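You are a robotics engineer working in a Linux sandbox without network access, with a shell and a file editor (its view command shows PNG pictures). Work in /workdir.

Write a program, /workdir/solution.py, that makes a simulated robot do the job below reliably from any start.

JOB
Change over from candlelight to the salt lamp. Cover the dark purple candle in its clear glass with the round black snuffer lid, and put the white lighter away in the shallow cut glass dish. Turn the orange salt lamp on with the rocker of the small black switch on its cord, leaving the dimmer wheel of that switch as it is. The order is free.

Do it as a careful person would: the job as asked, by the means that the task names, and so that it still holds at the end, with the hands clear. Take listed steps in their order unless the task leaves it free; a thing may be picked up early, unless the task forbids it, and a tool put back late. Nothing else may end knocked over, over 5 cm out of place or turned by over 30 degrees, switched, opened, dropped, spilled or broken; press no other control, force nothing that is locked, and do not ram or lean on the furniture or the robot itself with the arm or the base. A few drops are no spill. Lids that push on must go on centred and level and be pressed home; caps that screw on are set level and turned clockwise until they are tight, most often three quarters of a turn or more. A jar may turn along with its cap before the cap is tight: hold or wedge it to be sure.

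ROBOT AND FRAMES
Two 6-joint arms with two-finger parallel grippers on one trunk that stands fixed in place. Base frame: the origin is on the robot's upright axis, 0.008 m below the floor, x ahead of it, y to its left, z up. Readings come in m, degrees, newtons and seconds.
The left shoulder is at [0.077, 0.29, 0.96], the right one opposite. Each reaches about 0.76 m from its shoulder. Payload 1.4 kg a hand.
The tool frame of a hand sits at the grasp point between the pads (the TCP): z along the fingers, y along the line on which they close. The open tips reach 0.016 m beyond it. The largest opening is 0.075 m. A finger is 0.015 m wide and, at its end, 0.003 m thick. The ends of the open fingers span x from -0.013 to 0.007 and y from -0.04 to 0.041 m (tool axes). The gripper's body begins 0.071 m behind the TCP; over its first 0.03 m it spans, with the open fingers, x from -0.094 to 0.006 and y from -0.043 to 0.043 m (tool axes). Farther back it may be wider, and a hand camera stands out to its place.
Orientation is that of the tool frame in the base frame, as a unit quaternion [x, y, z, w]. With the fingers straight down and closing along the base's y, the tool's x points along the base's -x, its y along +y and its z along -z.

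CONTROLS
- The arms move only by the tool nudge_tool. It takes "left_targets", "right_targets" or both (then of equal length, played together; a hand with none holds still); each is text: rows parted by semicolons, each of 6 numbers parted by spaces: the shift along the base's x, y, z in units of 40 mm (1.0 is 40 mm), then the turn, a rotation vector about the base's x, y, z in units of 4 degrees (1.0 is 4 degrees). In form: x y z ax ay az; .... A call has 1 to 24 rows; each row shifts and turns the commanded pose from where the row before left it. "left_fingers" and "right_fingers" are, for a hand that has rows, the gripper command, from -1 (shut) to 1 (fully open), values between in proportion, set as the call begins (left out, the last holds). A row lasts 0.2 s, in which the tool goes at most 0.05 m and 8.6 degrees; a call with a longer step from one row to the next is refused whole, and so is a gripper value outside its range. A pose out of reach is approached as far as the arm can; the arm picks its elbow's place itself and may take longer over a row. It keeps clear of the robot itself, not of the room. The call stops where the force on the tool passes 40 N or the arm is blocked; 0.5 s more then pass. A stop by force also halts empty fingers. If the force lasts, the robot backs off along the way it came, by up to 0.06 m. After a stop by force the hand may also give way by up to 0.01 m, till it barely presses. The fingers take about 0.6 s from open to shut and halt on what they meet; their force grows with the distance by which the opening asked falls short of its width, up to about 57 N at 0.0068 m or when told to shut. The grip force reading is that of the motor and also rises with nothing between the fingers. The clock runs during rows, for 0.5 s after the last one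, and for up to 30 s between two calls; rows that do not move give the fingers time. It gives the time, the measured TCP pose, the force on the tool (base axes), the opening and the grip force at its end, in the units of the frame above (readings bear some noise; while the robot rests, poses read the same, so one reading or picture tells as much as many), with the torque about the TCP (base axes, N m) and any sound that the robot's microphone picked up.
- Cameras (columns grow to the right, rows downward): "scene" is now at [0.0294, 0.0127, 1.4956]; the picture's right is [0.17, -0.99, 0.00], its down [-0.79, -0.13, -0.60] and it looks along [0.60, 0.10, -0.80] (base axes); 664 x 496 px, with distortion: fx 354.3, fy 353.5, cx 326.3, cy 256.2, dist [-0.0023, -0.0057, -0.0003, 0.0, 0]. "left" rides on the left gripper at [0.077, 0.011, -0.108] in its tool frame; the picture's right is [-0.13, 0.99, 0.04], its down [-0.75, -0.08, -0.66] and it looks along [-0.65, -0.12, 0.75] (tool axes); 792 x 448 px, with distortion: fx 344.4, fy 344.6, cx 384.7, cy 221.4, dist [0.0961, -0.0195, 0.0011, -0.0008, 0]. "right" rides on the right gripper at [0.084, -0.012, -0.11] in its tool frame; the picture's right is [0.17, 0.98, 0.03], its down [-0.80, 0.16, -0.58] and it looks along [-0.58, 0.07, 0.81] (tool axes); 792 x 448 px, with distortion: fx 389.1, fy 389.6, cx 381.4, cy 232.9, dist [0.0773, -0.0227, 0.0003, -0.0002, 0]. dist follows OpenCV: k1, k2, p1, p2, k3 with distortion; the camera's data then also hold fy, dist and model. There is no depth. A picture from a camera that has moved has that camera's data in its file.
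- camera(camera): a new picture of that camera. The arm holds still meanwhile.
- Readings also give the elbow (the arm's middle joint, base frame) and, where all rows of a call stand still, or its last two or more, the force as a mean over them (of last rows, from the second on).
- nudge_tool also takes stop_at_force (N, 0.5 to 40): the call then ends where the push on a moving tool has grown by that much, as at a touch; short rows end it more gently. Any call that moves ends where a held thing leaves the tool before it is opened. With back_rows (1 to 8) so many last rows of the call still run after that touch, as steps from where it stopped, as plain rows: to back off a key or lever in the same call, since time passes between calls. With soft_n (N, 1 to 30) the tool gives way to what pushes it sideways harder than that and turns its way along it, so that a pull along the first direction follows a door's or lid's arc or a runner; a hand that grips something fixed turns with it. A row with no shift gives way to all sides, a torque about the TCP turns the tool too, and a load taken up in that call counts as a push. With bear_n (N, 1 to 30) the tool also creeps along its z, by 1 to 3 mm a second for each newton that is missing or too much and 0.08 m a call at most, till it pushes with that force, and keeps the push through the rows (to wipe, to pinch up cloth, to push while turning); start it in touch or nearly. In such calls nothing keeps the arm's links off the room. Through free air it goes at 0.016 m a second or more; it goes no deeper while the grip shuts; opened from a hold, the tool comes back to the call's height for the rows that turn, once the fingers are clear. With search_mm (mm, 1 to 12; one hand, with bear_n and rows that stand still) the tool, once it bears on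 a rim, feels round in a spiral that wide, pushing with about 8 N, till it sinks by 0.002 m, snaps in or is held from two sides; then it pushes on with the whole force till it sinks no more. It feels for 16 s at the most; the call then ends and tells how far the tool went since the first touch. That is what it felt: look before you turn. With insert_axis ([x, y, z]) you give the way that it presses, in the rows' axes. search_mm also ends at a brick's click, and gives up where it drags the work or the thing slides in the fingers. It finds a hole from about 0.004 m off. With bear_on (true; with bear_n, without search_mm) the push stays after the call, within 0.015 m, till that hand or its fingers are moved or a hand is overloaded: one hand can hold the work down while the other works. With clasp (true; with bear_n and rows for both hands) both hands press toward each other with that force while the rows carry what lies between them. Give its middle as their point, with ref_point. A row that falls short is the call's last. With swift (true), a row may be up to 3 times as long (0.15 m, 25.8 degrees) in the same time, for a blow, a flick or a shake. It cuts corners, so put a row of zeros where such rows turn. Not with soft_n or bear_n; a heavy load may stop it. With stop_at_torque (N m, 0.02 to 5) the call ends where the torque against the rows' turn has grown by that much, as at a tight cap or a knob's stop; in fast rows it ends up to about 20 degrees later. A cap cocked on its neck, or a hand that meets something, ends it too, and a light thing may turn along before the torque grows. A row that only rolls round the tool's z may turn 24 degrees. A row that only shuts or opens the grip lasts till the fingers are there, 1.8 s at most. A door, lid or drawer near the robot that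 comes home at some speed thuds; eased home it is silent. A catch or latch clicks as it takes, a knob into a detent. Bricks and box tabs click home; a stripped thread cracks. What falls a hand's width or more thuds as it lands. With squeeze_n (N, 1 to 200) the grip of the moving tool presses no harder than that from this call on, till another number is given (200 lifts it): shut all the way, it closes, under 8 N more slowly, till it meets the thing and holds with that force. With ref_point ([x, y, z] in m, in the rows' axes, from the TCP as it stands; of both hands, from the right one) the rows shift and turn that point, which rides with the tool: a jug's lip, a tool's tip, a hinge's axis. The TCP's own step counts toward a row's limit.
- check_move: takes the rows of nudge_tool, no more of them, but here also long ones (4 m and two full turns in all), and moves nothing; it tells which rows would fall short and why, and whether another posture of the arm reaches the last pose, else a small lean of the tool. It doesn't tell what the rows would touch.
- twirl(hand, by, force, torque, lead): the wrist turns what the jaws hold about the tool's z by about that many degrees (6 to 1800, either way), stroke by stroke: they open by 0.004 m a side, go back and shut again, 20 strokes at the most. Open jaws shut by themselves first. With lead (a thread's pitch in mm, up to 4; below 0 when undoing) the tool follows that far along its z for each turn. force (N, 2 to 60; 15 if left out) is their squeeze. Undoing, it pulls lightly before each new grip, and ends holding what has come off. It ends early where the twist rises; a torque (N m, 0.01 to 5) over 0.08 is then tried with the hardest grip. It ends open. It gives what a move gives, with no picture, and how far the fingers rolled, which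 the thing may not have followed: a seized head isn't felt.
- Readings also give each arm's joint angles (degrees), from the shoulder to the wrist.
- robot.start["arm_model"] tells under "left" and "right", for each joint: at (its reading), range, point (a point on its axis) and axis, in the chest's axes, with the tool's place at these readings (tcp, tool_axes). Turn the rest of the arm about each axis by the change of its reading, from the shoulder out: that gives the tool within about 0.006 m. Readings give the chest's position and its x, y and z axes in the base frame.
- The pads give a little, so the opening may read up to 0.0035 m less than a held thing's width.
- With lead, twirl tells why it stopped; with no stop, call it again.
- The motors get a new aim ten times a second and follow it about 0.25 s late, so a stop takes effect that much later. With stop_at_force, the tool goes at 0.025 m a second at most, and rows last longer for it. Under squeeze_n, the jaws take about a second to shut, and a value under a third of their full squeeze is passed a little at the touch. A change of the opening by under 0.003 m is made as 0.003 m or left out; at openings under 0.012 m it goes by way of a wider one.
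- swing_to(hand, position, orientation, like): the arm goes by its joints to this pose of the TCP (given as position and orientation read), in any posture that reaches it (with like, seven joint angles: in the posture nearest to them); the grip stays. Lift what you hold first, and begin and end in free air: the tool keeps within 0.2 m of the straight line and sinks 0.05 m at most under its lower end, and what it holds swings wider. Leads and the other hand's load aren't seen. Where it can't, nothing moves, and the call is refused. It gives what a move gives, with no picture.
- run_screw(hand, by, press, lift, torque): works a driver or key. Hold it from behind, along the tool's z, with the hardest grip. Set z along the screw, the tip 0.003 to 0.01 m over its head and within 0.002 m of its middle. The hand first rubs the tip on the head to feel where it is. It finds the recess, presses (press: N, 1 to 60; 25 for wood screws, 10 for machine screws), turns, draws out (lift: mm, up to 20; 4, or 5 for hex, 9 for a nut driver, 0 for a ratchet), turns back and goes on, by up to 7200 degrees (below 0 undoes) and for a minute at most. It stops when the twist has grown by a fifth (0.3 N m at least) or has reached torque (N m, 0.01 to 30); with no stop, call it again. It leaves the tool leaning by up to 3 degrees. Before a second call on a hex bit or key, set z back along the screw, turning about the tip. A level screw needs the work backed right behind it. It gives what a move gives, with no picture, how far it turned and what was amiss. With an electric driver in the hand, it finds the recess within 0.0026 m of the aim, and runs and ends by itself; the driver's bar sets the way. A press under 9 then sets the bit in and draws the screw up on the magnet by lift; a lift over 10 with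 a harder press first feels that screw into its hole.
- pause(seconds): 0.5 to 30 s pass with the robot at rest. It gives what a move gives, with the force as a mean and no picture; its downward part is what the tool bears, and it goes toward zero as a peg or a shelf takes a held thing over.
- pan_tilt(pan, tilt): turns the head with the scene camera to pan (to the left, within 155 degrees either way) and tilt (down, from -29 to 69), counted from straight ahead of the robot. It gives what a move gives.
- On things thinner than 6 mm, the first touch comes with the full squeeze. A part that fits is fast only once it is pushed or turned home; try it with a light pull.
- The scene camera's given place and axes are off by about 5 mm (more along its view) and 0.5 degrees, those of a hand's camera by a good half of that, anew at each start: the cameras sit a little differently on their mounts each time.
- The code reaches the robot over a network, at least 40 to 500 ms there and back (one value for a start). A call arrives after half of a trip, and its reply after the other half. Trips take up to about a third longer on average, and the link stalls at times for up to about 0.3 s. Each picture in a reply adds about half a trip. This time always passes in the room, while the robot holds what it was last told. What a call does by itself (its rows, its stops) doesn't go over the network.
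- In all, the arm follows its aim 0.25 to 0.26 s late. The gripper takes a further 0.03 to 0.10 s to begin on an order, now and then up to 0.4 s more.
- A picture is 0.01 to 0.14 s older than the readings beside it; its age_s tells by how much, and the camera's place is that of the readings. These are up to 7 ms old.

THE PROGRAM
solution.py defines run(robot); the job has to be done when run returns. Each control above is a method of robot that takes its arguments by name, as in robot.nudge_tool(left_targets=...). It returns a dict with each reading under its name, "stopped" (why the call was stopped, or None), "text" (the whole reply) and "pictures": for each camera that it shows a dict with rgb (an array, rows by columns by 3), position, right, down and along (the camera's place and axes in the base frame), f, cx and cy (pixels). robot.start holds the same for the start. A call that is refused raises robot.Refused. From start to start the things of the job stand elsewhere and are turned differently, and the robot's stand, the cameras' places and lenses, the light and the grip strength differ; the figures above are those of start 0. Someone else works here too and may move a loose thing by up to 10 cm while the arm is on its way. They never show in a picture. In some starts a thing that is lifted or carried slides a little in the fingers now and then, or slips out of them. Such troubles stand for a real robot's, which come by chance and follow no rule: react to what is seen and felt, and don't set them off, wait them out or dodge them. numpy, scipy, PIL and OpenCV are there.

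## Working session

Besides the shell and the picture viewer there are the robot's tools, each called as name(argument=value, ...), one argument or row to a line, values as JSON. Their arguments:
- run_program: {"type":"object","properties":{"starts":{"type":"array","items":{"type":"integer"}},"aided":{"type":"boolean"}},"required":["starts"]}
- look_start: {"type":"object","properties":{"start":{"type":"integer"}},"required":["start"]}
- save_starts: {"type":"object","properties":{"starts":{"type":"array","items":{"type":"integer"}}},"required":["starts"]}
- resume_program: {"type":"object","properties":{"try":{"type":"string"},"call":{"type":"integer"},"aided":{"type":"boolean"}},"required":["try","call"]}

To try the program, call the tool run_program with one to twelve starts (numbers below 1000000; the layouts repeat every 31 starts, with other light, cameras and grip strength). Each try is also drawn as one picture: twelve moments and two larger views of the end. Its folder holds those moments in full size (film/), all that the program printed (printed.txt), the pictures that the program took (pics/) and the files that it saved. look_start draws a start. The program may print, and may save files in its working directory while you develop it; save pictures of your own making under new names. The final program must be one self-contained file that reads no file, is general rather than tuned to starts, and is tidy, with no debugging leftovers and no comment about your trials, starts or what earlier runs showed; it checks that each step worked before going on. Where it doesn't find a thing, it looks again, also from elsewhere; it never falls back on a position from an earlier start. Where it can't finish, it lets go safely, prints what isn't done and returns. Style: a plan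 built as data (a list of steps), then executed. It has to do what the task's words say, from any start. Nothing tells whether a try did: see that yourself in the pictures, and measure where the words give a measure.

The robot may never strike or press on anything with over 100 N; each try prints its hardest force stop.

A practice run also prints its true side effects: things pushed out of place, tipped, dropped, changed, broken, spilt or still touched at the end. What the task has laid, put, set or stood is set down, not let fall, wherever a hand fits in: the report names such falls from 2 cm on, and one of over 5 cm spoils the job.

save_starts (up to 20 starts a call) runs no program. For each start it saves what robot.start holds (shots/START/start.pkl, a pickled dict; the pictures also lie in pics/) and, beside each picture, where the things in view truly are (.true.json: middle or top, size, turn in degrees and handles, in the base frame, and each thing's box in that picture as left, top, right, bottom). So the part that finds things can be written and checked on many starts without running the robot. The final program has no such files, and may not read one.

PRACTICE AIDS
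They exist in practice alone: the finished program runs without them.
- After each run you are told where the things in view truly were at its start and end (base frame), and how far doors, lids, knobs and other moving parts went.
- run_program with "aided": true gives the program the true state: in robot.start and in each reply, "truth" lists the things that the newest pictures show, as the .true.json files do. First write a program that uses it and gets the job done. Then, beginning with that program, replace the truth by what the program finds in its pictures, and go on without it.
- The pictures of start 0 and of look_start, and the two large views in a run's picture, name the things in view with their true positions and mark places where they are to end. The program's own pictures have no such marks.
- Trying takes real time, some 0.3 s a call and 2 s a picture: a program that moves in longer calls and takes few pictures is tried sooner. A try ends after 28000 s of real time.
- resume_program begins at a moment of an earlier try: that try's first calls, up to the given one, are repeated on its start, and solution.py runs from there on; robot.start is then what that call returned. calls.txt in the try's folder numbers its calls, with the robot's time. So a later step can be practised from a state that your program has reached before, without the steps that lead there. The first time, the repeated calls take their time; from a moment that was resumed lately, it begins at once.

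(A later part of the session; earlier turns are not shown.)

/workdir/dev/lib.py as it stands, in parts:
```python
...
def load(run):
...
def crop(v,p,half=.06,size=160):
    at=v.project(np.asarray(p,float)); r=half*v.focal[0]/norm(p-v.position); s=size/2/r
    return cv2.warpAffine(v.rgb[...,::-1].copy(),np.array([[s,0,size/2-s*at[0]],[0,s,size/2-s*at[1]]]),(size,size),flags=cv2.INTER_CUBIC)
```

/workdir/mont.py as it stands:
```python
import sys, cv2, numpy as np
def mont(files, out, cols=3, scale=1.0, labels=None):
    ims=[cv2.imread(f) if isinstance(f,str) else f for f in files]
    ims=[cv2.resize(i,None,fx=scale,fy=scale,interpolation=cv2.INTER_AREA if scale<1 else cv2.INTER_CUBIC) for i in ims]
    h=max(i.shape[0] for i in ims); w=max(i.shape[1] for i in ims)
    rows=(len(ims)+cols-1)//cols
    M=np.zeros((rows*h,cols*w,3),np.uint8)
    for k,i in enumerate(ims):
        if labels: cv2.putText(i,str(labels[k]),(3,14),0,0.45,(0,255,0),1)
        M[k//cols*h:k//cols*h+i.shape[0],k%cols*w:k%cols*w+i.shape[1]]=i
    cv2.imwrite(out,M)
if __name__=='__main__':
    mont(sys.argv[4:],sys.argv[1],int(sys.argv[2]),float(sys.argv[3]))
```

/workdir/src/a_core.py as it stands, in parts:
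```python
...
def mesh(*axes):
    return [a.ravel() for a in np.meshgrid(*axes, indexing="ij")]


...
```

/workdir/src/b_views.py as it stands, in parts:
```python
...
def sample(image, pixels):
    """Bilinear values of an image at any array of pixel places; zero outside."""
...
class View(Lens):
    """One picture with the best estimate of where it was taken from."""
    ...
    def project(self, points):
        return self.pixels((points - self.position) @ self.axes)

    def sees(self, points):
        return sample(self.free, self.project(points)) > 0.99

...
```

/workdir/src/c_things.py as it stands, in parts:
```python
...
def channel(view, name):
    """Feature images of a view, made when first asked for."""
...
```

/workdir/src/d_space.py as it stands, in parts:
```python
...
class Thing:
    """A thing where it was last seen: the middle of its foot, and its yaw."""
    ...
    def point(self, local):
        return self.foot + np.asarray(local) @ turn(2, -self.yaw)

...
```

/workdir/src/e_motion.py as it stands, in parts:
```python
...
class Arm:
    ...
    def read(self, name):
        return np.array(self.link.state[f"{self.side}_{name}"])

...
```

```bash
cd /workdir && cat src/f_eyes.py src/g_plans.py
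```

```text
# ---------------------------------------------------------------------------
# Looking: the survey of the table, and finding a thing again.
# ---------------------------------------------------------------------------

TABLE_GUESS = 0.76
SITES = {"lid": "candle", "lighter": "dish"}
LEAN, LEAN_HEIGHT = 10, 0.018


def around(point, radius):
    return point + np.r_[np.zeros((2, 3)), radius * heading(np.arange(0, 360, 60))]


def lookouts(arm, room, targets, count, distance):
    """Postures from which the hand's camera shows the targets well, each from a new side."""
    yaw = bearing(targets.mean(0) - ARM_BASE[arm.side])
    q = np.random.default_rng(0).uniform([yaw - 30, -25, 30, 0, -35, -100],
                                         [yaw + 30, 80, 125, 86, 35, 100], (12000, 6))
    q = q[arm.margin(q) > 0]
    p, R = forward(arm.side, q)
    eye = p + arm.shift + R @ arm.camera.place
    sight = targets - eye[:, None]
    free = np.pad(arm.camera.unmasked(arm.read("opening"), arm.load[:, :3]).astype(np.uint8), 1)
    inset = np.clip(cv2.distanceTransform(free, cv2.DIST_L2, 3) / 50, 0, 1)
    worth = sample(inset, arm.camera.pixels(sight @ R @ arm.camera.axes))
    worth *= np.minimum(distance / norm(sight), 1) * np.sqrt(np.maximum(-unit(sight)[..., 2], 0))
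    best = np.argsort(-worth.sum(1))[:6000]
    best = best[room.clearance(arm, q[best], arm.hand()) > 0.035]
    q, eye, worth = q[best], eye[best], worth[best]
    chosen, shown, novelty = [], np.zeros(len(targets)), np.ones(len(q))
    for _ in range(min(count, len(q))):
        pick = ((worth / (0.5 + shown)).sum(1) * novelty).argmax()
        chosen.append(q[pick])
        shown += worth[pick]
        novelty *= 1 - np.exp(-(norm(eye - eye[pick]) / 0.09) ** 2)
        novelty *= 1 - 0.5 * np.exp(-((q[:, 5] - q[pick, 5]) / 35) ** 2)
    return sorted(chosen, key=lambda posture: posture[5])


class Scene:
    """The robot's arms and cameras, and what it knows of the table."""

    def __init__(self, robot):
        self.link = Link(robot)
        self.calibration = Calibration(TABLE_GUESS)
        self.arms = [Arm(self.link, side, self.calibration) for side in SIDES]
        self.things, self.room, self.workers = {}, None, []

    @property
    def table(self):
        return self.calibration.table

    def look_with_head(self, pan=None):
        if pan is not None:
            self.link.call("pan_tilt", pan=float(pan), tilt=50)
        view = View("scene", self.link.call("camera", camera="scene")["pictures"]["scene"])
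        self.calibration.place(view)
        for arm in self.arms:
            centres, radii = arm_spheres(arm.side, arm.joints(), arm.hand())
            sizes = 1.2 * (radii + 0.014) * view.focal[0] / norm(centres - view.position)
            for at, size in zip(view.project(centres + arm.shift).astype(int), sizes):
                cv2.circle(view.free, at.tolist(), int(size), 0, -1)
        return view

    def open_arms(self):
        """Lifts both hands and swings them out of the head camera's view."""
        for arm, yaw in zip(self.arms, (80, -80)):
            q = arm.joints()
            raised, aside = (np.r_[angle, FOLDED[1:]] for angle in (q[0], yaw))
            arm.follow(np.r_[np.linspace(q, raised, 20), np.linspace(raised, aside, 40)])

    def glance(self):
        """Finds the part of the table where lamp, candle and lid stand together."""
        ahead, best = self.link.state["head pan, tilt"][0], (0, {})
        for pan in ahead + np.array([0, 45, -45, 90, -90]):
            view = self.look_with_head(np.clip(pan, -150, 150))
            for score, candle in candidates("candle", [view], 0.5 * heading(pan), 0.5, self.table):
                found = {"candle": candle}
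                for name in ("lid", "lamp"):
                    for more, pose in candidates(name, [view], candle, 0.35, self.table)[:1]:
                        score, found[name] = score + more, pose
                best = max(best, (score, found), key=lambda entry: entry[0])
            if best[0] > 2.0:
                break
        if not best[1]:
            raise Setback("the things are nowhere in sight")
        self.room = Room({name: Thing(name, pose, self.table) for name, pose in best[1].items()},
                         self.table)

    def use(self, arm):
        """Folds the other arm out of the way."""
        for other in self.workers:
            if other is not arm:
                away = 35 if other.side == "left" else -35
                other.fold(self.room, bearing(self.room.centre - ARM_BASE[other.side]) + away)
        return arm

    def look_around(self, arm, targets, count, distance):
        views = []
        for posture in lookouts(self.use(arm), self.room, targets, count, distance):
            arm.travel(self.room, posture)
            views.append(arm.look())
        return views

    def survey(self):
        """Looks the table over from all sides, calibrates the arms on it and finds the things."""
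        self.open_arms()
        self.glance()
        centre = self.room.centre
        views = [self.look_with_head(bearing(centre))]
        targets = np.concatenate([around(thing.foot, 0.11) for thing in self.room.things.values()])
        for arm in self.arms:
            if norm((centre - ARM_BASE[arm.side])[:2]) < 0.75:
                self.workers.append(arm)
                own = self.look_around(arm, targets, 7, 0.3)
                self.calibration.pin_fingers(arm.side, arm.camera, own)
                views += own
        self.calibration.add(views, centre, 0.3, SURVEY_STAGES)
        for name in KINDS:
            near, radius = (self.things["lamp"].foot, 0.18) if name == "switch" else (centre, 0.35)
            self.things[name] = self.find(name, views, near, radius) or self.search(name, near, radius)
        self.room = Room(self.things, self.table, views)

    def unhidden(self, name, views):
        screens = [self.things[tall].corners(-0.003) for tall in TALL if tall in self.things]
        return views if name in TALL + ("lid",) else [view.past(screens) for view in views]

    def find(self, name, views, near, radius):
        """The thing as the views show it round a place, on the table or on its site; else None."""
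        views, kind, found = self.unhidden(name, views), KINDS[name], []
        others = [thing for thing in self.things.values() if thing.name != name]
        for score, pose in candidates(name, views, near, radius, self.table):
            if all(other.distance(np.r_[pose[:2], self.table]) > 0.005
                   for other in others if other.foot[2] < self.table + 0.003):
                found.append((score, pose, self.table))
        site, height = SITES.get(name, (None, 0))
        if site in self.things:
            z = self.table + height
            found += [(*entry, z) for entry in candidates(name, views, self.things[site].foot, 0.03, z)]
        score, pose, z = max(found, key=lambda entry: entry[0], default=(0, None, None))
        return Thing(name, refine(kind, views, pose, z), z) if score >= kind.least else None

    def search(self, name, near, radius):
        """Looks for a thing from new places, over ever more of the table."""
        views = []
        for spread in (0.5 * radius, radius):
            for arm in self.workers:
                views += self.look_around(arm, around(near, spread), 3, 0.3)
                if thing := self.find(name, views, near, radius + spread):
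                    return thing
        raise Setback(f"the {name} is nowhere in sight")

    def locate(self, name, arm, near=None):
        """Looks at a thing afresh, and for it if it is not near where it should be."""
        near = self.things[name].foot if near is None else near
        views = self.look_around(arm, around(near, 0.04), 2, 0.2)
        self.things[name] = self.find(name, views, near, 0.13) or self.search(name, near, 0.25)
        return self.things[name]

    def sight_offset(self, name, view):
        """How far a thing seems to lie from its known place, across the line of sight.

        None if the view does not show it there."""
        thing, kind, views = self.things[name], KINDS[name], self.unhidden(name, [view])
        across = np.linalg.svd([thing.foot - view.position])[2][1:]
        offset = np.zeros(3)
        for span, fine in ((0.006, False), (0.003, True), (0.001, True), (0, False)):
            offsets = offset + np.stack(mesh(*[np.linspace(-span, span, 7)] * 2), 1) @ across
            scores = rate(kind, views, thing.pose + offsets * [1, 1, 0], thing.foot[2] + offsets[:, 2], fine)
            offset = offsets[scores.argmax()]
        return offset if scores.max() >= kind.least and norm(offset) < 0.007 else None


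# ---------------------------------------------------------------------------
# Choosing how to take, set down, slide and press.
# ---------------------------------------------------------------------------

PAD = np.array([-0.002, 0, 0.009])
HOVER, LEAST_GAP, NEVER = 0.05, 0.006, 1e4
TILTS = np.r_[np.arange(-30, 20, 7), np.arange(24, 43, 4), np.arange(43, 54, 2.5)]
HELD_WIDTH = {"lid": 2 * KNOB_RADIUS, "lighter": LIGHTER_SIZE[1]}
TIP_HEIGHT = {"lid": 0.008, "lighter": 0.0}
RELEASE, RELAY = 0.012, 10
# The lighter is longer than the dish's floor: one end goes down inside, the other lies on the rim.
LEAN_OFFSET = 0.014


class Move(NamedTuple):
    """A tool pose for one arm, with the cost of all that goes with it."""
    cost: float
    arm: Arm
    position: np.ndarray
    axes: np.ndarray
    opening: float = 0.0
    end: tuple = None


class Grips(NamedTuple):
    """Many tool poses in a thing's own frame."""
    cost: np.ndarray
    position: np.ndarray
    axes: np.ndarray
    opening: np.ndarray
    askew: np.ndarray
    bank: np.ndarray

    def only(self, chosen):
        return Grips(*(field[chosen] for field in self))

    def placed(self, poses, z):
        """The tool poses, were the thing at each of these poses."""
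        frames = turn(2, poses[:, 2])[:, None]
        feet = np.c_[poses[:, :2], np.full(len(poses), z)]
        return feet[:, None] + rotate(frames, self.position), frames @ self.axes


def tool_axes(toward, tilt, bank=0, roll=0):
    """The fingers lean from straight down toward a bearing; unbanked, they close level."""
    return turn(2, toward) @ turn(0, bank) @ turn(1, -tilt) @ np.diag([-1.0, 1, -1]) @ turn(2, roll)


def lowest_tip(R, opening=0.0):
    """The lowest place on the fingertips, counted from the TCP."""
    tips = hand_spheres(opening)[:12, :3] @ np.swapaxes(R, -1, -2)
    share = np.exp(-tips[..., 2:] / 0.0005)
    return (tips * share).sum(-2) / share.sum(-2)


def strain(arm, room, p, R, opening, ignore):
    """How awkward it is to come down on each pose; NEVER where it cannot be done."""
    q = arm.solve(p, R)
    margin = np.minimum(arm.margin(q), arm.margin(arm.solve(p + HOVER * UP, R)) + 6)
    gap = np.zeros(margin.shape)
    for width in np.unique(opening):
        reached = np.argwhere((margin > 0) & (opening == width))
        for part in np.array_split(reached, len(reached) // 5000 + 1):
            gap[tuple(part.T)] = room.clearance(arm, q[tuple(part.T)], hand_spheres(width), ignore)
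    cost = (np.maximum(15 - margin, 0) / 10) ** 2 + (np.maximum(0.03 - gap, 0) / 0.012) ** 2
    return np.where(gap > LEAST_GAP, cost + (q[..., 4] / 60) ** 2 + (q[..., 5] / 200) ** 2, NEVER)


def cheapest(moves):
    return min(moves, key=lambda move: move.cost, default=Move(NEVER, None, None, None))


def plan_setting(arm, room, name, place, axes):
    """The best way to set a thing on its site, with the tool's pose given in the thing's frame."""
    site = room.things[SITES[name]]
    if name == "lid":
        yaw, pitch, bank = mesh(np.arange(0, 360, 6), [0, -5, 5], [0])
        feet = site.foot + np.outer(GLASS_HEIGHT + 0.0003 * abs(pitch), UP)
        cost, ignore = 0.8 * abs(pitch), (name,)
    else:
        yaw, end, slant, bank = mesh(site.yaw + np.arange(0, 360, 9), [1, -1], [LEAN, 0], [0, -10, 10])
        feet = site.foot + LEAN_HEIGHT * UP + LEAN_OFFSET * end[:, None] * heading(yaw)
        cost = abs(wrap(yaw - site.yaw - 45, 90)) / 20 + (LEAN - slant) / 10 + abs(bank) / 6
        pitch, ignore = -end * slant, (name, site.name)
    frames = turn(2, yaw) @ turn(1, pitch) @ turn(0, bank)
    p, R, opening = feet + frames @ place, frames @ axes, HELD_WIDTH[name] + RELEASE
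    cost = cost + strain(arm, room, p, R, opening, ignore)
    return Move(cost.min(), arm, p[cost.argmin()], R[cost.argmin()], opening)


def pinches(name, tilt, along, toward, askew=0, bank=0):
    """Tool poses in a thing's frame for a grip that far along it."""
    R = tool_axes(toward + askew, tilt, bank)
    p = np.multiply.outer(along, [1, 0, 0]) - R @ PAD
    p[..., 2] = TIP_HEIGHT[name] - lowest_tip(R, HELD_WIDTH[name])[..., 2]
    return p, R


def grips_for(arm, room, name):
    """All grips on a thing, dearer if they cannot also set it on its site.

    Fingers that come askew turn the lighter straight as they close."""
    reaches = [0] if name == "lid" else [0, -0.011, -0.022, -0.033, 0.011, 0.022]
    tilts, reaches = mesh(TILTS, reaches)
    settings = np.array([plan_setting(arm, room, name, *pinches(name, *hold, 0)).cost
                         for hold in zip(tilts, reaches)])
    if name == "lid":
        hold, toward, askew, bank = mesh(np.arange(len(tilts)), np.arange(0, 360, 6), [0], [0])
    else:
        hold, toward, askew, bank = mesh(np.arange(len(tilts)), [0, 180], np.arange(-45, 46, 9), [0, -12, 12])
    tilt, along = tilts[hold], reaches[hold] * heading(toward)[:, 0]
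    cost = (np.minimum(settings[hold], RELAY) + (tilt / 40) ** 2 + (along / 0.017) ** 2
            + (askew / 20) ** 2 + abs(bank) / 5)
    opening = np.minimum(HELD_WIDTH[name] + 0.02 + 0.0007 * abs(askew), FULL_OPENING)
    grips = Grips(cost, *pinches(name, tilt, along, toward, askew, bank), opening, askew, bank)
    return grips.only(along < LIGHTER_NECK)


def grip_costs(arm, room, thing, grips, poses):
    p, R = grips.placed(poses, thing.foot[2])
    ignore = (thing.name, "dish") if thing.name == "lighter" and room.is_raised(thing) else (thing.name,)
    return grips.cost + strain(arm, room, p, R, grips.opening, ignore), p, R


def plan_taking(choices, room, thing):
    moves = []
    for arm, grips in choices.items():
        (cost,), (p,), (R,) = grip_costs(arm, room, thing, grips, thing.pose[None])
        best = cost.argmin()
        moves.append(Move(cost[best], arm, p[best], R[best], grips.opening[best]))
    return cheapest(moves)


def pokes(arm, point, swings, tilts, rolls):
    """Tool axes for touching a point with shut fingers, and their tilts."""
    swing, tilt, roll = mesh(swings, tilts, rolls)
    return tool_axes(bearing(point - ARM_BASE[arm.side]) + swing, tilt, roll=roll), tilt


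def plan_press(arms, room, point):
    moves = []
    for arm in arms:
        R, tilt = pokes(arm, point, np.arange(-60, 61, 10), np.arange(0, 61, 2), np.arange(-110, 111, 10))
        p = point - lowest_tip(R)
        cost = (tilt / 30) ** 2 + strain(arm, room, p - 0.004 * UP, R, 0, ("switch",))
        fingers = p[:, None] + hand_spheres(0)[:, :3] @ np.swapaxes(R, 1, 2)
        from_dial = norm(fingers - room.things["switch"].point([DIAL_PLACE, 0, DIAL_TOP])).min(1)
        cost += (np.maximum(0.03 - from_dial, 0) / 0.008) ** 2
        moves.append(Move(cost.min(), arm, p[cost.argmin()], R[cost.argmin()]))
    return cheapest(moves)


def room_for(room, thing, poses):
    """The gap to other things and to the table's edge, were the thing at each pose."""
    rim = Thing(thing.name, np.zeros(3), 0).corners()[:16]
    rim = np.unique(np.linspace(rim, np.roll(rim, 1, 0), 2 if thing.name == "lid" else 7).reshape(-1, 3), axis=0)
    points = (poses * [1, 1, 0] + (room.table + 0.004) * UP)[..., None, :] + rim @ turn(2, -poses[..., 2])
    return np.minimum(room.distance(points, (thing.name,)), room.from_edge(points) - 0.004).min(-1)


def handy_poses(choices, room, thing):
    """The free poses round a thing from which it could be taken, and what that would cost."""
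    steps = np.arange(-0.18, 0.181, 0.015)
    yaws = [0] if thing.name == "lid" else np.arange(-90, 90, 18)
    poses = thing.pose + np.stack(mesh(steps, steps, yaws), 1)
    poses = poses[room_for(room, thing, poses) > 0.007]
    lying = Thing(thing.name, thing.pose, room.table)
    cost = np.min([grip_costs(arm, room, lying, grips.only((grips.bank == 0) & (grips.askew % 36 == 0)),
                              poses)[0].min(1) for arm, grips in choices.items()], 0)
    return poses[cost < NEVER], cost[cost < NEVER]


def pushed(thing, contact, shift):
    """The poses that a thing passes when a finger pushes it at one place."""
    poses, step = [thing.pose], shift / 8
    for _ in range(8):
        lever = turn(2, poses[-1][2]) @ contact
        angle = np.cross(lever, step)[2] / (0.033 ** 2 + lever @ lever)
        poses.append(poses[-1] + step - angle * np.cross(UP, lever) + np.degrees(angle) * UP)
    return np.array(poses)


def pushes(arm, room, thing):
    """Ways to set shut fingers beside a thing and shove it, each with the pose that it ends in."""
    R, tilt = pokes(arm, thing.foot, np.arange(-60, 61, 10), np.r_[10, 22, 32, np.arange(40, 65, 3)],
                    np.arange(-110, 111, 10))
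    fingers = hand_spheres(0)[:24, :3]
    fingers = np.linspace(fingers[:-6], fingers[6:], 8).reshape(-1, 3) @ np.swapaxes(R, 1, 2)
    tip = lowest_tip(R)
    low = fingers[..., 2] < tip[:, 2:] + 0.005
    if thing.name == "lid":
        rim = ring(KNOB_RADIUS, 0, 0, 12)
    else:
        end, half, _ = LIGHTER_SIZE / 2
        rim = np.r_[flanks(-end, end, half, 0, 0, 5), end_face(-end, -1, [0], 0, 0), end_face(end, 1, [0], 0, 0)]
    outward = unit((thing.foot - ARM_BASE[arm.side]) * [1, 1, 0])
    for place in rim:
        contact, inward = np.r_[place[:2], 0], thing.yaw + bearing(-place[2:4])
        front = fingers[np.arange(len(R)), np.where(low, fingers @ heading(inward), -1).argmax(1)]
        p = thing.point(contact) - 0.004 * heading(inward) - np.c_[front[:, :2], tip[:, 2]]
        p[:, 2] += TIP_HEIGHT[thing.name] + 0.003
        first = (tilt / 50) ** 2 + strain(arm, room, p, R, 0, (thing.name,))
        best = np.argsort(first)[:min(60, (first < NEVER).sum())]
        for way, length in zip(*mesh(inward + np.arange(-30, 31, 15), [0.015, 0.03, 0.045, 0.06])):
            shift = length * heading(way)
            poses = pushed(thing, contact, shift)
            gaps = room_for(room, thing, poses)
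            if (not len(best) or abs(way - inward - poses[-1, 2] + thing.yaw) > 40
                    or gaps.min() < min(0.007, gaps[0] - 0.002)):
                continue
            # The fingers may swing about the wrist on the way, so that the hand keeps its place.
            swings = spin(np.outer([0, 0.5, 1], np.cross(outward, UP)) * 330 * (shift @ outward))
            axes = swings[:, None] @ R[best]
            ends = p[best] + tip[best] + shift - lowest_tip(axes)
            last = strain(arm, room, ends, axes, 0, (thing.name,))
            cost = np.maximum(first[best], last + 1)
            swing, k = np.unravel_index(cost.argmin(), cost.shape)
            if cost.min() < NEVER:
                yield Move(3 + 0.4 * cost.min(), arm, p[best[k]], R[best[k]], 0,
                           (ends[swing, k], axes[swing, k], poses[-1]))


def plan_push(choices, room, thing):
    """The shove that best brings a thing toward where it can be taken."""
    goals, worth = handy_poses(choices, room, thing)
    moves = []
    for arm in choices:
        for move in pushes(arm, room, thing):
            miss = goals - move.end[2]
            left = np.hypot(norm(miss[:, :2]), 0.0005 * wrap(miss[:, 2], 180) * (thing.name != "lid"))
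            moves.append(move._replace(cost=move.cost + np.min(worth + 200 * left, initial=NEVER)))
    return cheapest(moves)
```

```bash
cd /workdir && cat src/h_job.py; for f in dev/lib.py dev/logger.py dev/resume.py dev/p1.py dev/p3.py dev/story.py dev/t11.py; do echo "#### $f"; cat $f; done
```

```text
# ---------------------------------------------------------------------------
# The job.
# ---------------------------------------------------------------------------

def hover_over(scene, move, name, height=HOVER):
    """Goes over a pose and checks that the named thing is still there.

    Returns the pose's position as corrected by that look, or None if the thing has moved."""
    arm, known = scene.use(move.arm), scene.things[name]
    posture = arm.solve(move.position + height * UP, move.axes)
    arm.travel(scene.room, posture)
    offset = scene.sight_offset(name, arm.look())
    if offset is None:
        seen = scene.locate(name, arm)
        if norm(seen.foot - known.foot) > 0.005:
            return None
        offset = seen.foot - known.foot
        arm.travel(scene.room, posture)
    return move.position + offset


def come_down(arm, position, pause):
    """Lowers the tool onto a position, truing it up at the pause's height."""
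    arm.line(position + pause * UP)
    arm.settle()
    arm.line(position, pace=0.005)


def rise(arm, height=HOVER):
    arm.line(arm.goal[0] + height * UP)


def slide(scene, name, move):
    arm = move.arm
    arm.grip = 0
    position = hover_over(scene, move, name)
    if position is not None:
        shift = move.to - move.position
        come_down(arm, position - 0.006 * UP, 0.014)
        arm.line(arm.goal[0] + shift, pace=0.008)
        rise(arm)
        scene.locate(name, arm, scene.things[name].foot + shift)


def take(scene, name):
    """Picks a thing up, after pulling it within reach if need be. Returns arm, tilt and foot."""
    for _ in range(10):
        thing = scene.things[name]
        move = plan_taking(scene.workers, scene.room, thing)
        if move.cost > 8 and (pull := plan_slide(scene.workers, scene.room, thing)).cost < min(move.cost - 1, NEVER):
            slide(scene, name, pull)
            continue
        if move.cost >= NEVER:
            break
        arm = move.arm
        arm.grip = APPROACH_OPENING[name]
        position = hover_over(scene, move, name)
        if position is None:
            continue
        come_down(arm, position, 0.017)
        arm.settle(0.0015)
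        if abs(arm.fingers(0) - HELD_WIDTH[name]) > 0.005:
            raise Setback(f"the fingers did not close on the {name}")
        p, R = arm.pose()
        foot = thing.foot + position - move.position
        arm.load = np.pad((thing.corners() - thing.foot + foot - p) @ R, ((0, 0), (0, 1)))
        del scene.things[name]
        rise(arm)
        return arm, move.tilt, (foot - p) @ R * [1, 0, 1]
    raise Setback(f"the {name} cannot be got hold of")


def put(scene, name):
    arm, tilt, foot = take(scene, name)
    site, height = SITES[name]
    position = None
    while position is None:
        move = cheapest([plan_setting(arm, scene.room, name, tilt, foot)], f"the {site} is out of reach")
        position = hover_over(scene, move, site, 0.04)
    come_down(arm, position - 0.002 * UP, 0.02 if name == "lighter" else 0.01)
    arm.fingers(HELD_WIDTH[name] + 0.012)
    arm.load = arm.load[:0]
    scene.things[name] = Thing(name, scene.things[site].pose, scene.table + height)
    rise(arm)
    scene.locate(name, arm)


#### dev/lib.py
import glob,pickle,sys,time,os,warnings
sys.path.insert(0,'/workdir')
from mont import mont
for f in sorted(glob.glob('/workdir/src/*.py')): exec(compile(open(f).read(),f,'exec'))
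np.set_printoptions(precision=4,suppress=True,linewidth=170)
NAMES=dict(lamp='salt lamp',candle='glass candle',lid='candle snuffer lid',dish='cut glass dish',lighter='lighter',switch='cord switch')
def truepose(T,n):
    if n in('switch','lamp'):
        if 'salt lamp switch' not in T: return None
        t=T['salt lamp switch']; a=np.array(t['axis'][:2]); u=np.array([-a[1],a[0]]); o=np.array(t['pivot'][:2])
        return np.r_[o+.016*u,bearing(u)] if n=='switch' else np.r_[o+.103*a+.02*u,0]
    t=T[NAMES[n]]; return np.r_[t['centre'][:2],t['yaw']]
class Fake:
    Refused=RuntimeError
    def __init__(s,start): s.start=start
def truth_at(log,n):
    T={}
    for r in log[:n+1]: T.update({t['name']:t for t in r.get('truth') or []})
    return T
def load(run):
    d=pickle.load(open(run+'/log.pkl','rb')); V=[]
    for e in d['views']:
        v=View.__new__(View); v.__dict__.update(e); v.rgb=cv2.imdecode(v.rgb,1)
        v.free=np.unpackbits(v.free)[:v.shape[0]*v.shape[1]].reshape(v.shape).astype(np.float32)
        v.light=blur(v.rgb@np.float32([0.4,0.45,0.15]),0.6); V.append(v)
    sc=Scene(Fake(d['log'][0])); sc.calibration.fix=d['fix']; sc.calibration.table=d['table']
    for a in sc.arms: a.camera.place=d['place'][a.side]
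    sc.workers=[a for a in sc.arms if a.side in d['workers']]
    sc.calibration.views=[V[i] for i in d['survey']]; sc.V=V; sc.d=d; sc.log=d['log']
    n=sc.calibration.views[-1].ncall if d['survey'] else 0
    for r in sc.log[1:n+1]: sc.link.state.update({k:x for k,x in r.items() if k!='pictures'})
    sc.T=truth_at(sc.log,n)
    return sc
def ortho(v,g,z):
    at=v.project(g.at(z)); return sample(v.rgb,at)[...,::-1].astype(np.float32),sample(v.free,at)>.99
def median_ortho(V,g,z):
    tot=0;n=1e-6
    for v in V:
        o,m=ortho(v,g,z); tot=tot+o*m[...,None]; n=n+m[...,None]
    return (tot/n).astype(np.uint8)
def show_room(room,V,half=.4):
    g=Grid(room.centre,half,.005/4); im=median_ortho(V,g,room.table)
    H=sample(room.heights.astype(np.float32),np.round(room.grid.index(g.xy)))
    col=cv2.applyColorMap((np.minimum(H,.22)/.22*255).astype(np.uint8),cv2.COLORMAP_JET); m=(H>0)&(H<.5); im[m]=col[m]; im[H>.5]//=2
    top=(sample(room.inland,room.grid.index(g.xy))>.001).astype(np.uint8)
    cv2.drawContours(im,cv2.findContours(top,0,1)[0],-1,(255,255,255))
    for t in room.things.values(): cv2.polylines(im,[cv2.convexHull(g.index(t.corners()).astype(np.int32))],True,(0,255,0))
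    return im,g
def crop(v,p,half=.06,size=160):
    at=v.project(np.asarray(p,float)); r=half*v.focal[0]/norm(p-v.position); s=size/2/r
    return cv2.warpAffine(v.rgb[...,::-1].copy(),np.array([[s,0,size/2-s*at[0]],[0,s,size/2-s*at[1]]]),(size,size),flags=cv2.INTER_CUBIC)
#### dev/logger.py
import pickle as _pk,time as _tm
class Spy:
    def __init__(s,robot):
        s._r=robot; s.Refused=robot.Refused; s.start=robot.start; s.log=[s._cp('start',{},robot.start)]
    def _cp(s,n,kw,r):
        r=dict(r); r['call']=n; r['args']=kw
        r['pictures']={k:dict(v) for k,v in (r.get('pictures') or {}).items()} if n=='start' else {}
        return r
    def __getattr__(s,n):
        def f(**kw):
            r=getattr(s._r,n)(**kw); s.log.append(s._cp(n,kw,r)); return r
        return f
    def truth(s):
        T={}
        for r in s.log: T.update({t['name']:t for t in r.get('truth') or []})
        return T
VIEWS=[];SPY=[]
_vi=View.__init__
def _vinit(s,camera,picture,*a,**k):
    _vi(s,camera,picture,*a,**k); s.ncall=len(SPY[0].log)-1 if SPY else 0; VIEWS.append(s)
View.__init__=_vinit
def _vd(v):
    d=dict(v.__dict__); d['channels']={}; d['light']=None; d['free']=np.packbits(v.free>.5); d['rgb']=cv2.imencode('.png',v.rgb)[1]; return d
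def dump(sc,**extra):
    cal=sc.calibration
    _pk.dump(dict(log=SPY[0].log,views=[_vd(v) for v in VIEWS],fix=cal.fix,table=cal.table,survey=[VIEWS.index(v) for v in cal.views if v in VIEWS],
       place={a.side:a.camera.place for a in sc.arms},workers=[a.side for a in sc.workers],
       things={n:(t.pose,t.foot[2]) for n,t in (sc.room.things if sc.room else {}).items()},**extra),open('log.pkl','wb'))
NOTES=[]
def note(*a):
    NOTES.append((len(SPY[0].log)-1,len(VIEWS)-1)+a)
def _wrap(owner,name,fmt):
    f=getattr(owner,name) if owner else globals()[name]
    def g(*a,**k):
        t=_tm.process_time(); r=f(*a,**k)
        x=fmt(r,*a,**k)
        if x is not None: note(name,x,round(_tm.process_time()-t,1))
        return r
    if owner: setattr(owner,name,g)
    else: globals()[name]=g
def _mv(m,*a,**k):
    return dict(side=m.arm.side,cost=round(float(m.cost),1),tilt=int(np.degrees(np.arccos(-m.axes[2,2]))),q=m.arm.solve(m.position,m.axes).round(),to=None if m.to is None else ((m.to-m.position)[:2]*1000).round())
for _n in('plan_taking','plan_slide','cheapest'): _wrap(None,_n,_mv)
_wrap(Scene,'find',lambda r,s,n,v,*a:(n,None if r is None else np.r_[r.foot,r.yaw].round(4),len(v)))
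_wrap(Scene,'sight_offset',lambda r,s,n,v:(n,None if r is None else (r*1000).round(1),np.r_[s.things[n].foot,s.things[n].yaw].round(4)))
_wrap(Arm,'follow',lambda r,s,*a,**k:(s.side,s.goal[0].round(4),((s.pose()[0]-s.goal[0])*1000).round(1),s.lead.round(1)))
#### dev/resume.py
def restore(robot,run,n):
    """Scene as it stood after call n of an earlier try."""
    d=_pk.load(open('/workdir/runs/'+run+'/log.pkl','rb')); L=d['log'][:n+1]
    spy=Spy(robot); SPY.append(spy); now=spy.log[0]; spy.log=list(L); spy.start=L[0]
    sc=Scene(spy); sc.calibration.fix=d['fix']; sc.calibration.table=d['table']
    for e in d['views']:
        if e['ncall']>n: break
        v=View.__new__(View); v.__dict__.update(e); v.rgb=cv2.imdecode(v.rgb,1)
        v.free=np.unpackbits(v.free)[:v.shape[0]*v.shape[1]].reshape(v.shape).astype(np.float32)
        v.light=blur(v.rgb@np.float32([0.4,0.45,0.15]),0.6); VIEWS.append(v)
    sc.calibration.views=[VIEWS[i] for i in d['survey']]
    sc.workers=[a for a in sc.arms if a.side in d['workers']]
    for r in L[1:]:
        sc.link.state.update({k:x for k,x in r.items() if k!='pictures'})
        for a in sc.arms:
            t=r['args'].get(a.side+'_targets')
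            if t:
                for w in t.split(';'):
                    row=np.array(w.split(),float); a.aim=(a.aim[0]+row[:3]*.04,spin(row[3:]*4)@a.aim[1])
                a.grip=(r['args'][a.side+'_fingers']+1)/2*FULL_OPENING
                if r['stopped']: a.aim=a.read_pose()
    for a in sc.arms: a.camera.place=d['place'][a.side]; a.goal=a.pose()
    for x in d.get('notes',[]):
        if x[0]<=n:
            NOTES.append(x)
            if x[2]=='find' and x[3][1] is not None: sc.things[x[3][0]]=Thing(x[3][0],x[3][1][[0,1,3]],x[3][1][2])
    for k in KINDS:
        if not NOTES or k not in sc.things: sc.things[k]=sc.find(k,sc.calibration.views,sc.things['lamp'].foot if k=='switch' else np.r_[d['things']['lid'][0][:2],sc.table],.18 if k=='switch' else .35)
    sc.room=Room(sc.things,sc.table,sc.calibration.views)
    return sc
#### dev/p1.py
exec(open('dev/lib.py').read())
sys.path.insert(0,'dev'); import feas
def synth(s):
    d,obs,tz=feas.layout(s)
    for r in glob.glob('runs/0*_start*/log.pkl'):
        if 'salt lamp switch' not in d and int(r.split('start')[1].split('/')[0])%31==s and int(r[5:8])>=8:
            d['salt lamp switch']=truth_at(pickle.load(open(r,'rb'))['log'],40)['salt lamp switch']
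    if 'salt lamp switch' not in d:
        c=np.array(d['cut glass dish']['centre']); u=heading(135); a=heading(45); o=c-.31*u-(.02 if s==16 else .12)*a
        d['salt lamp switch']=dict(pivot=o,axis=a)
    things={n:Thing(n,truepose(d,n),tz) for n in KINDS}
    t=d['salt lamp switch']; a=np.array(t['axis'][:2]); o=np.array(t['pivot'][:2]); u=np.array([-a[1],a[0]])
    cyl=[(*v[:2],.015,.08) for k,v in obs.items() if 'lip' in k]+[(*(o+.218*a+.14*u),.05,.12),(*(o+.28*a+.12*u),.05,.2)]
    for n,r,h in(('makeup sponge',.025,.045),('eyeshadow pot',.025,.04),('eyeshadow palette',.05,.03),('nail polish cap',.015,.055)):
        if n in d: cyl.append((*d[n]['centre'][:2],r,h))
    def chart(self,views):
        self.inland[:]=(self.grid.xy-o)@a+.055
        for x,y,r,h in cyl: self.heights[norm(self.grid.xy-[x,y])<r]=h
    Room.chart=chart; room=Room(things,tz,[1])
    sc=Scene(Fake(pickle.load(open(f'shots/{s}/start.pkl','rb')))); sc.room=room; sc.workers=[a for a in sc.arms if norm((room.centre-ARM_BASE[a.side])[:2])<.75]
    return sc
def desc(m): 
    q=m.arm.solve(m.position,m.axes); return '%s c%.1f t%.0f r%.0f'%(m.arm.side[0],m.cost,np.degrees(np.arccos(-m.axes[2,2])),q[5]) if m.cost<NEVER else 'NONE'
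def story(sc,n):
    out=n+': '; ch={a:grips_for(a,sc.room,n) for a in sc.workers}
    for k in range(5):
        th=sc.room.things[n]; m=plan_taking(ch,sc.room,th)
        if m.cost>12:
            sl=plan_push(ch,sc.room,th)
            if sl.cost<min(m.cost-1,NEVER):
                end=sl.end[2]; out+='P(%s %s y%.0f) '%(desc(sl),((end-th.pose)[:2]*100).round().astype(int),end[2]-th.yaw); sc.room.things[n]=Thing(n,end,th.foot[2]); continue
        break
    if m.cost<NEVER:
        ask=wrap(bearing(np.cross(m.axes[:,1],UP))-th.yaw,180); F=turn(2,th.yaw+ask); al=((m.position+m.axes@PAD-th.foot)@heading(th.yaw))
        pl=np.array([al,0,0])-F.T@m.axes@PAD; pl[2]=m.position[2]-th.foot[2]
        out+=('a%.0f x%.0f '%(ask,al*1000) if n!='lid' else '')+('RELAY ' if plan_setting(m.arm,sc.room,n,pl,F.T@m.axes).cost>RELAY else '')
    c=sc.room.things[SITES[n]]; sc.room.things[n]=Thing(n,c.pose,c.foot[2]+(GLASS_HEIGHT if n=='lid' else .02))
    return out+desc(m)
def press(sc): return 'sw: '+desc(plan_press(sc.workers,sc.room,sc.room.things['switch'].point([-.022,0,.016])))
if __name__=='__main__':
  order=sys.argv[1].split(',')
  for s in (map(int,sys.argv[2:]) if sys.argv[2:] else range(31)):
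    sc=synth(s); t=time.time()
    print(s,' | '.join(press(sc) if n=='sw' else story(sc,n) for n in order),'%.0fs'%(time.time()-t),flush=True)
#### dev/p3.py
exec(open('dev/p1.py').read().split("if __name__")[0])
def draw(sc,label='',moves=()):
    room=sc.room; g=Grid([.62,.02] if len(sc.workers)>1 else room.centre,.3,.002); H=sample(room.heights,np.round(room.grid.index(g.xy)))
    im=np.full(g.xy.shape[:2]+(3,),255,np.uint8); im[room.from_edge(g.xy)<=0]=200; m=(H>0)&(H<.5); im[m]=cv2.applyColorMap((np.minimum(H,.22)/.22*255).astype(np.uint8),cv2.COLORMAP_JET)[m]; im[H>.5]=90
    for t in room.things.values(): cv2.fillConvexPoly(im,cv2.convexHull(g.index(t.corners()).astype(np.int32)),dict(lamp=(0,140,255),candle=(120,0,120),lid=(0,0,0),dish=(200,200,120),lighter=(0,0,255),switch=(60,60,60))[t.name])
    for b in ARM_BASE.values():
        for r in(.7,): cv2.circle(im,g.index(b).astype(int).tolist(),int(r/.002),(0,150,0))
        cv2.line(im,g.index(b).astype(int).tolist(),g.index(room.things['lighter'].foot).astype(int).tolist(),(0,150,0))
    for m in moves:
        c,r=arm_spheres(m.arm.side,m.arm.solve(m.position,m.axes),hand_spheres(m.opening))
        for a,b in zip(c,r): cv2.circle(im,g.index(a).astype(int).tolist(),int(b/.002),(255,0,0))
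    im=np.ascontiguousarray(im.transpose(1,0,2)[::-1,::-1]); cv2.putText(im,label,(3,290),0,.6,(0,0,0)); return im
if __name__=='__main__':
    ims=[draw(synth(int(s)),s) for s in sys.argv[1:]]
    cv2.imwrite('tmp.png',np.vstack([np.hstack(ims[i:i+4]) for i in range(0,len(ims),4)]))
#### dev/story.py
import pickle,sys,numpy as np
np.set_printoptions(precision=4,suppress=True,linewidth=200)
d=pickle.load(open(sys.argv[1]+'/log.pkl','rb')); L=d['log']; a=int(sys.argv[2]) if len(sys.argv)>2 else 0; b=int(sys.argv[3]) if len(sys.argv)>3 else 9999
full=len(sys.argv)>2
T={};P={}
def f(x):
    if isinstance(x,np.ndarray): return '['+' '.join('%g'%v for v in x)+']'
    if isinstance(x,(tuple,list)): return ' '.join(f(y) for y in x)
    if isinstance(x,dict): return ' '.join(k[0]+'='+f(v) for k,v in x.items() if v is not None)
    return str(x)
for i,r in enumerate(L):
    ch=''
    for t in r.get('truth') or []:
        if t['name'] in('candle snuffer lid','glass candle','lighter','cut glass dish','salt lamp switch','dimmer dial'):
            s=str(t['now']) if 'now' in t else '%s y%.0f t%.0f'%(f(np.array(t['centre'])),t['yaw'],t['tilt'])
            if T.get(t['name'])!=s: ch+=' *%s %s'%(t['name'].split()[-1],s); T[t['name']]=s
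    if not a<=i<b: continue
    extra=[(k,r[k]) for k in r if 'sound' in k or 'heard' in k]
    for n in d['notes']:
        if n[0]==i:
            if n[2]=='follow':
                if full: s=n[3][0]; print(i,s[0],f(n[3][1:]),'F',f(np.array(r[s+'_force'])),r[s+'_opening'],ch,extra or '',r['stopped'] or ''); ch=''; extra=0
            else: print(i,'v%d'%n[1],n[2],f(n[3:]))
    if ch or extra or r.get('stopped'): print(i,ch,extra or '',r.get('stopped') or '')
#### dev/t11.py
exec(open('dev/lib.py').read())
# show views with outlines: run view...
sc=load(sys.argv[1]); ims=[]
for k in map(int,sys.argv[2:]):
    v=sc.V[k]; im=v.rgb[...,::-1].copy(); th={}
    for x in sc.d['notes']:
        if x[0]<v.ncall and x[2]=='find' and x[3][1] is not None: th[x[3][0]]=Thing(x[3][0],x[3][1][[0,1,3]],x[3][1][2])
    for t in th.values():
        if ((t.corners()-v.position)@v.axes)[:,2].min()>.01: cv2.polylines(im,[v.outline(t.corners())],True,(0,255,0))
    cv2.drawContours(im,cv2.findContours((v.free<.5).astype(np.uint8),1,1)[0],-1,(255,0,255))
    ims.append(cv2.resize(im,(594,336),interpolation=cv2.INTER_AREA))
if len(ims)%2: ims.append(ims[0]*0)
cv2.imwrite('tmp.png',np.vstack([np.hstack(ims[i:i+2]) for i in range(0,len(ims),2)]))
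```

```bash
cd /workdir && python3 dev/p3.py 0 15 24 26 4 6 17 18 && cp tmp.png tmp_a.png
```

```text
(no output)
```

View /workdir/tmp_a.png

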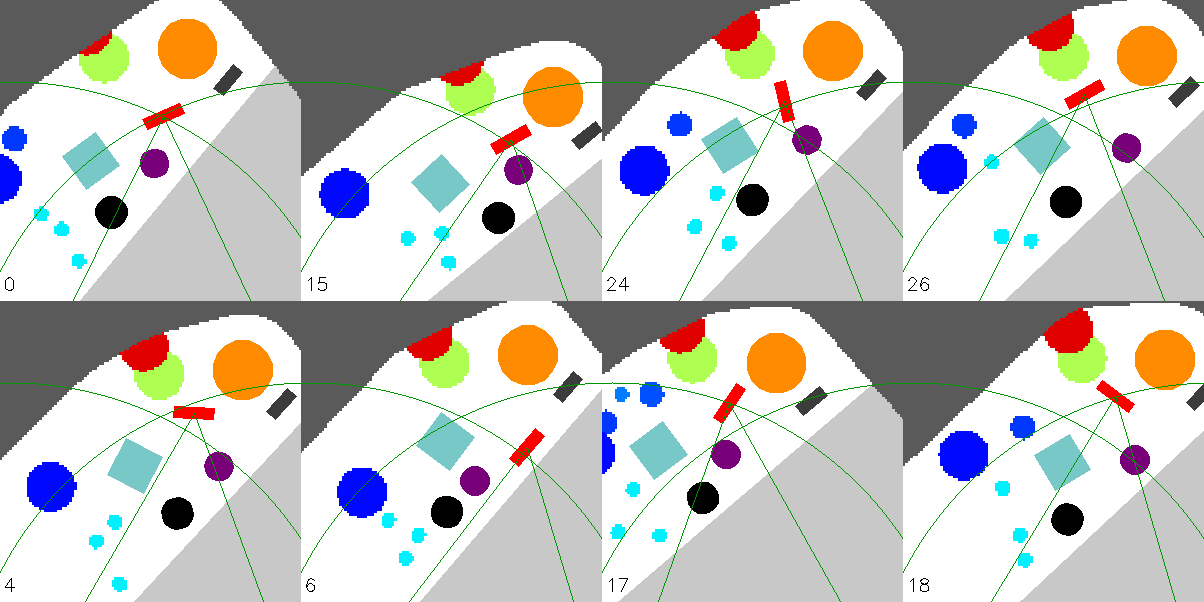

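View /workdir/start0/pics/000_scene.png

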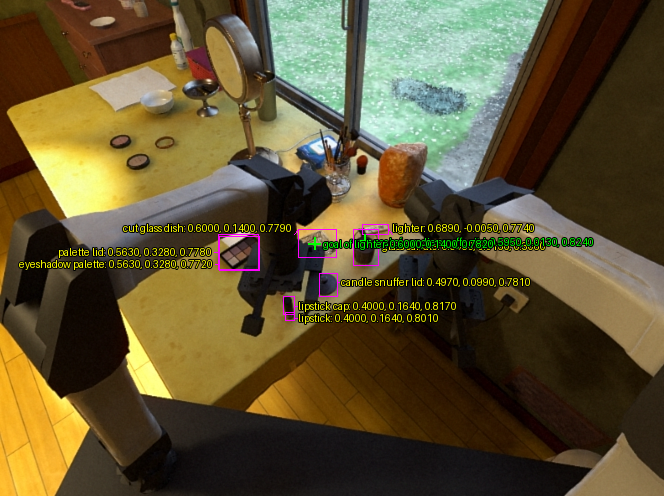

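```bash
cd /workdir && cat > dev/t13.py <<'E'
exec(open('dev/lib.py').read())
st=pickle.load(open('shots/0/start.pkl','rb')); v=View('scene',st['pictures']['scene'])
for px in[(95,367),(400,422),(660,470),(38,490)]:
    d=v.axes@np.r_[(np.array(px)-v.middle)/v.focal,1]
    print([ (v.position+d*(z-v.position[2])/d[2]).round(3) for z in(.89,.9,.96)])
sc=load('runs/015_start9'); lamp=Thing('lamp',sc.d['things']['lamp'][0],sc.table)
ims=[]
for k,v in enumerate(sc.V):
    pts=lamp.point(np.stack(mesh([-.02,0,.02],[-.02,0,.02],np.linspace(.04,.14,11)),1)); s=v.sees(pts)
    if s.mean()>.3:
        at=v.project(pts[s]); print(k,v.camera,v.ncall,round(s.mean(),2),np.median(sample(v.rgb,at),0),np.median(sample(channel(v,'grain'),at)).round(2),sample(channel(v,'red'),at).std().round(2),np.median(v.rgb.reshape(-1,3),0))
        ims.append(crop(v,lamp.point([0,0,.08]),.13,120))
ims+=[ims[0]*0]*(-len(ims)%10)
cv2.imwrite('tmp.png',np.vstack([np.hstack(ims[i:i+10]) for i in range(0,len(ims),10)]))
E
python3 dev/t13.py; cat dev/x4.py; ls runs
```

```text
[array([0.178, 0.445, 0.89 ]), array([0.175, 0.437, 0.9  ]), array([0.161, 0.395, 0.96 ])]
[array([ 0.177, -0.081,  0.89 ]), array([ 0.174, -0.079,  0.9  ]), array([ 0.16, -0.07,  0.96])]
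[array([ 0.175, -0.461,  0.89 ]), array([ 0.172, -0.453,  0.9  ]), array([ 0.158, -0.406,  0.96 ])]
[array([-0.   ,  0.425,  0.89 ]), array([0.   , 0.419, 0.9  ]), array([0.003, 0.378, 0.96 ])]
0 scene 5 1.0 [148.  64.  18.] -3.26 0.24 [73. 47. 25.]
1 scene 7 1.0 [156.  67.  23.] -3.19 0.23 [69. 48. 24.]
2 left 9 1.0 [144.  67.   9.] -3.84 0.21 [80. 64. 53.]
3 left 11 1.0 [154.  78.  14.] -3.94 0.13 [65. 55. 42.]
4 left 13 0.99 [160.5  77.5  12. ] -4.1 0.13 [109.  95.  78.]
5 left 15 1.0 [152.  72.   6.] -3.94 0.09 [54. 43. 26.]
6 left 17 1.0 [166.  78.   7.] -3.95 0.08 [62. 53. 39.]
7 left 19 0.97 [163.  75.   6.] -4.09 0.06 [75. 64. 51.]
8 left 21 1.0 [168.  79.  10.] -4.05 0.07 [83. 68. 54.]
9 right 25 1.0 [82. 43. 18.] -3.92 0.29 [76. 55. 38.]
10 right 27 1.0 [55. 28. 13.] -3.99 0.16 [69. 40. 31.]
11 right 29 1.0 [62. 28.  9.] -3.95 0.29 [61. 39. 21.]
12 right 31 1.0 [80. 36. 10.] -3.82 0.32 [52. 29. 15.]
13 right 33 1.0 [93. 43.  8.] -3.89 0.3 [60. 33. 21.]
14 right 35 1.0 [134.  55.  10.] -3.85 0.23 [55. 35. 14.]
15 right 37 0.84 [134.  54.  12.] -3.88 0.18 [67. 47. 35.]
17 right 51 0.66 [86. 36.  9.] -4.15 0.32 [72. 52. 36.]
20 right 68 1.0 [52. 27. 11.] -4.18 0.22 [74. 50. 35.]
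21 right 70 0.79 [139.   56.5  10. ] -4.31 0.11 [50. 38. 26.]
22 left 73 0.9 [111.  49.   3.] -4.3 0.24 [116.  83.  52.]
24 scene 77 0.95 [160.  70.  27.] -3.26 0.22 [68. 46. 24.]
27 scene 88 0.87 [168.  63.  10.] -4.18 0.01 [70. 47. 25.]
28 scene 90 1.0 [168.  62.   9.] -4.25 0.01 [73. 49. 28.]
def spot(sc,arm,tilt,roll,op):
    rng=np.random.default_rng(0); n=20000
    P=sc.room.centre+np.c_[rng.uniform(-.3,.3,(n,2)),np.zeros(n)]; tw=bearing(P-ARM_BASE[arm.side])+rng.uniform(-40,40,n)
    R=tool_axes(tw,tilt+0*tw,roll=roll+0*tw); H=hand_spheres(op)
    P[:,2]=sc.table-((H[:,:3]@R[0].T)[:,2]-H[:,3]).min()
    q=arm.solve(P,R); ok=(norm((P-ARM_BASE[arm.side])[:,:2])>.58)&(arm.margin(q)>4)&(arm.margin(arm.solve(P-.04*UP,R))>2)&(arm.margin(arm.solve(P+.04*UP,R))>2); P,R,q=P[ok],R[ok],q[ok]
    c,r=arm_spheres(arm.side,q,H); c=c+arm.shift
    gap=(sc.room.distance(c-.015*UP)-r).min(1); inl=sample(sc.room.inland,sc.room.grid.index(c[:,np.flatnonzero((H[:,2]>-.1)|(H[:,0]>.07)*(abs(roll)<70))])).min(1)
    k=np.minimum(gap,inl-.015).argmax(); return P[k],R[k],gap[k],inl[k]
def run(robot):
    import traceback
    sc=restore(robot,RUN,NCALL)
    np.set_printoptions(precision=1,suppress=True,linewidth=200)
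    try:
      for tilt,roll,op in CASES:
        best=max([(min(s[2],s[3]-.015),i,s) for i,a in enumerate(sc.arms) for s in [spot(sc,a,tilt,roll,op)]]); arm=sc.arms[best[1]]; P,R,g,inl=best[2]
        if best[0]<.004: print(tilt,roll,'no spot',g,inl); continue
        sc.use(arm); arm.fingers(op); arm.travel(sc.room,arm.solve(P+.035*UP,R)); out=[]
        for d in (.016,.026):
            arm.line(P-d*UP,pace=.006); p,Rm=arm.pose(); H=hand_spheres(op); low=((H[:,:3]@Rm.T)[:,2]-H[:,3])+p[2]-sc.table
            out.append('t%.1f tip%.1f m%.1f F%.0f'%(np.degrees(np.arccos(-Rm[2,2])),low[:12].min()*1000,low[12:].min()*1000,arm.read('force')[2]))
        print(arm.side[0],tilt,roll,'inl%.0f'%(inl*1000),' | '.join(out)); arm.line(P+.05*UP)
      print([a.camera.place*1000 for a in sc.arms])
    except Exception: traceback.print_exc()
    finally: dump(sc,notes=NOTES)
CASES=((45,90,0),(64,90,0),(72,90,0),(64,-90,0),(72,-90,0),(70,60,0),(70,-60,0),(66,35,0),(64,110,0),(64,-110,0),(60,0,0))
RUN,NCALL='010_start9',73
003_start0
004_start93
004_start94
005_start10
005_start7
006_start10
006_start7
007_start0
007_start1
007_start5
007_start7
008_start27
008_start9
009_start20
009_start24
009_start30
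009_start46
009_start50
009_start60
009_start79
010_start9
011_start9
012_start9
013_start9
014_start9
015_start9
016_start20
017_start20
018_start9
019_start9
x009_start42
```

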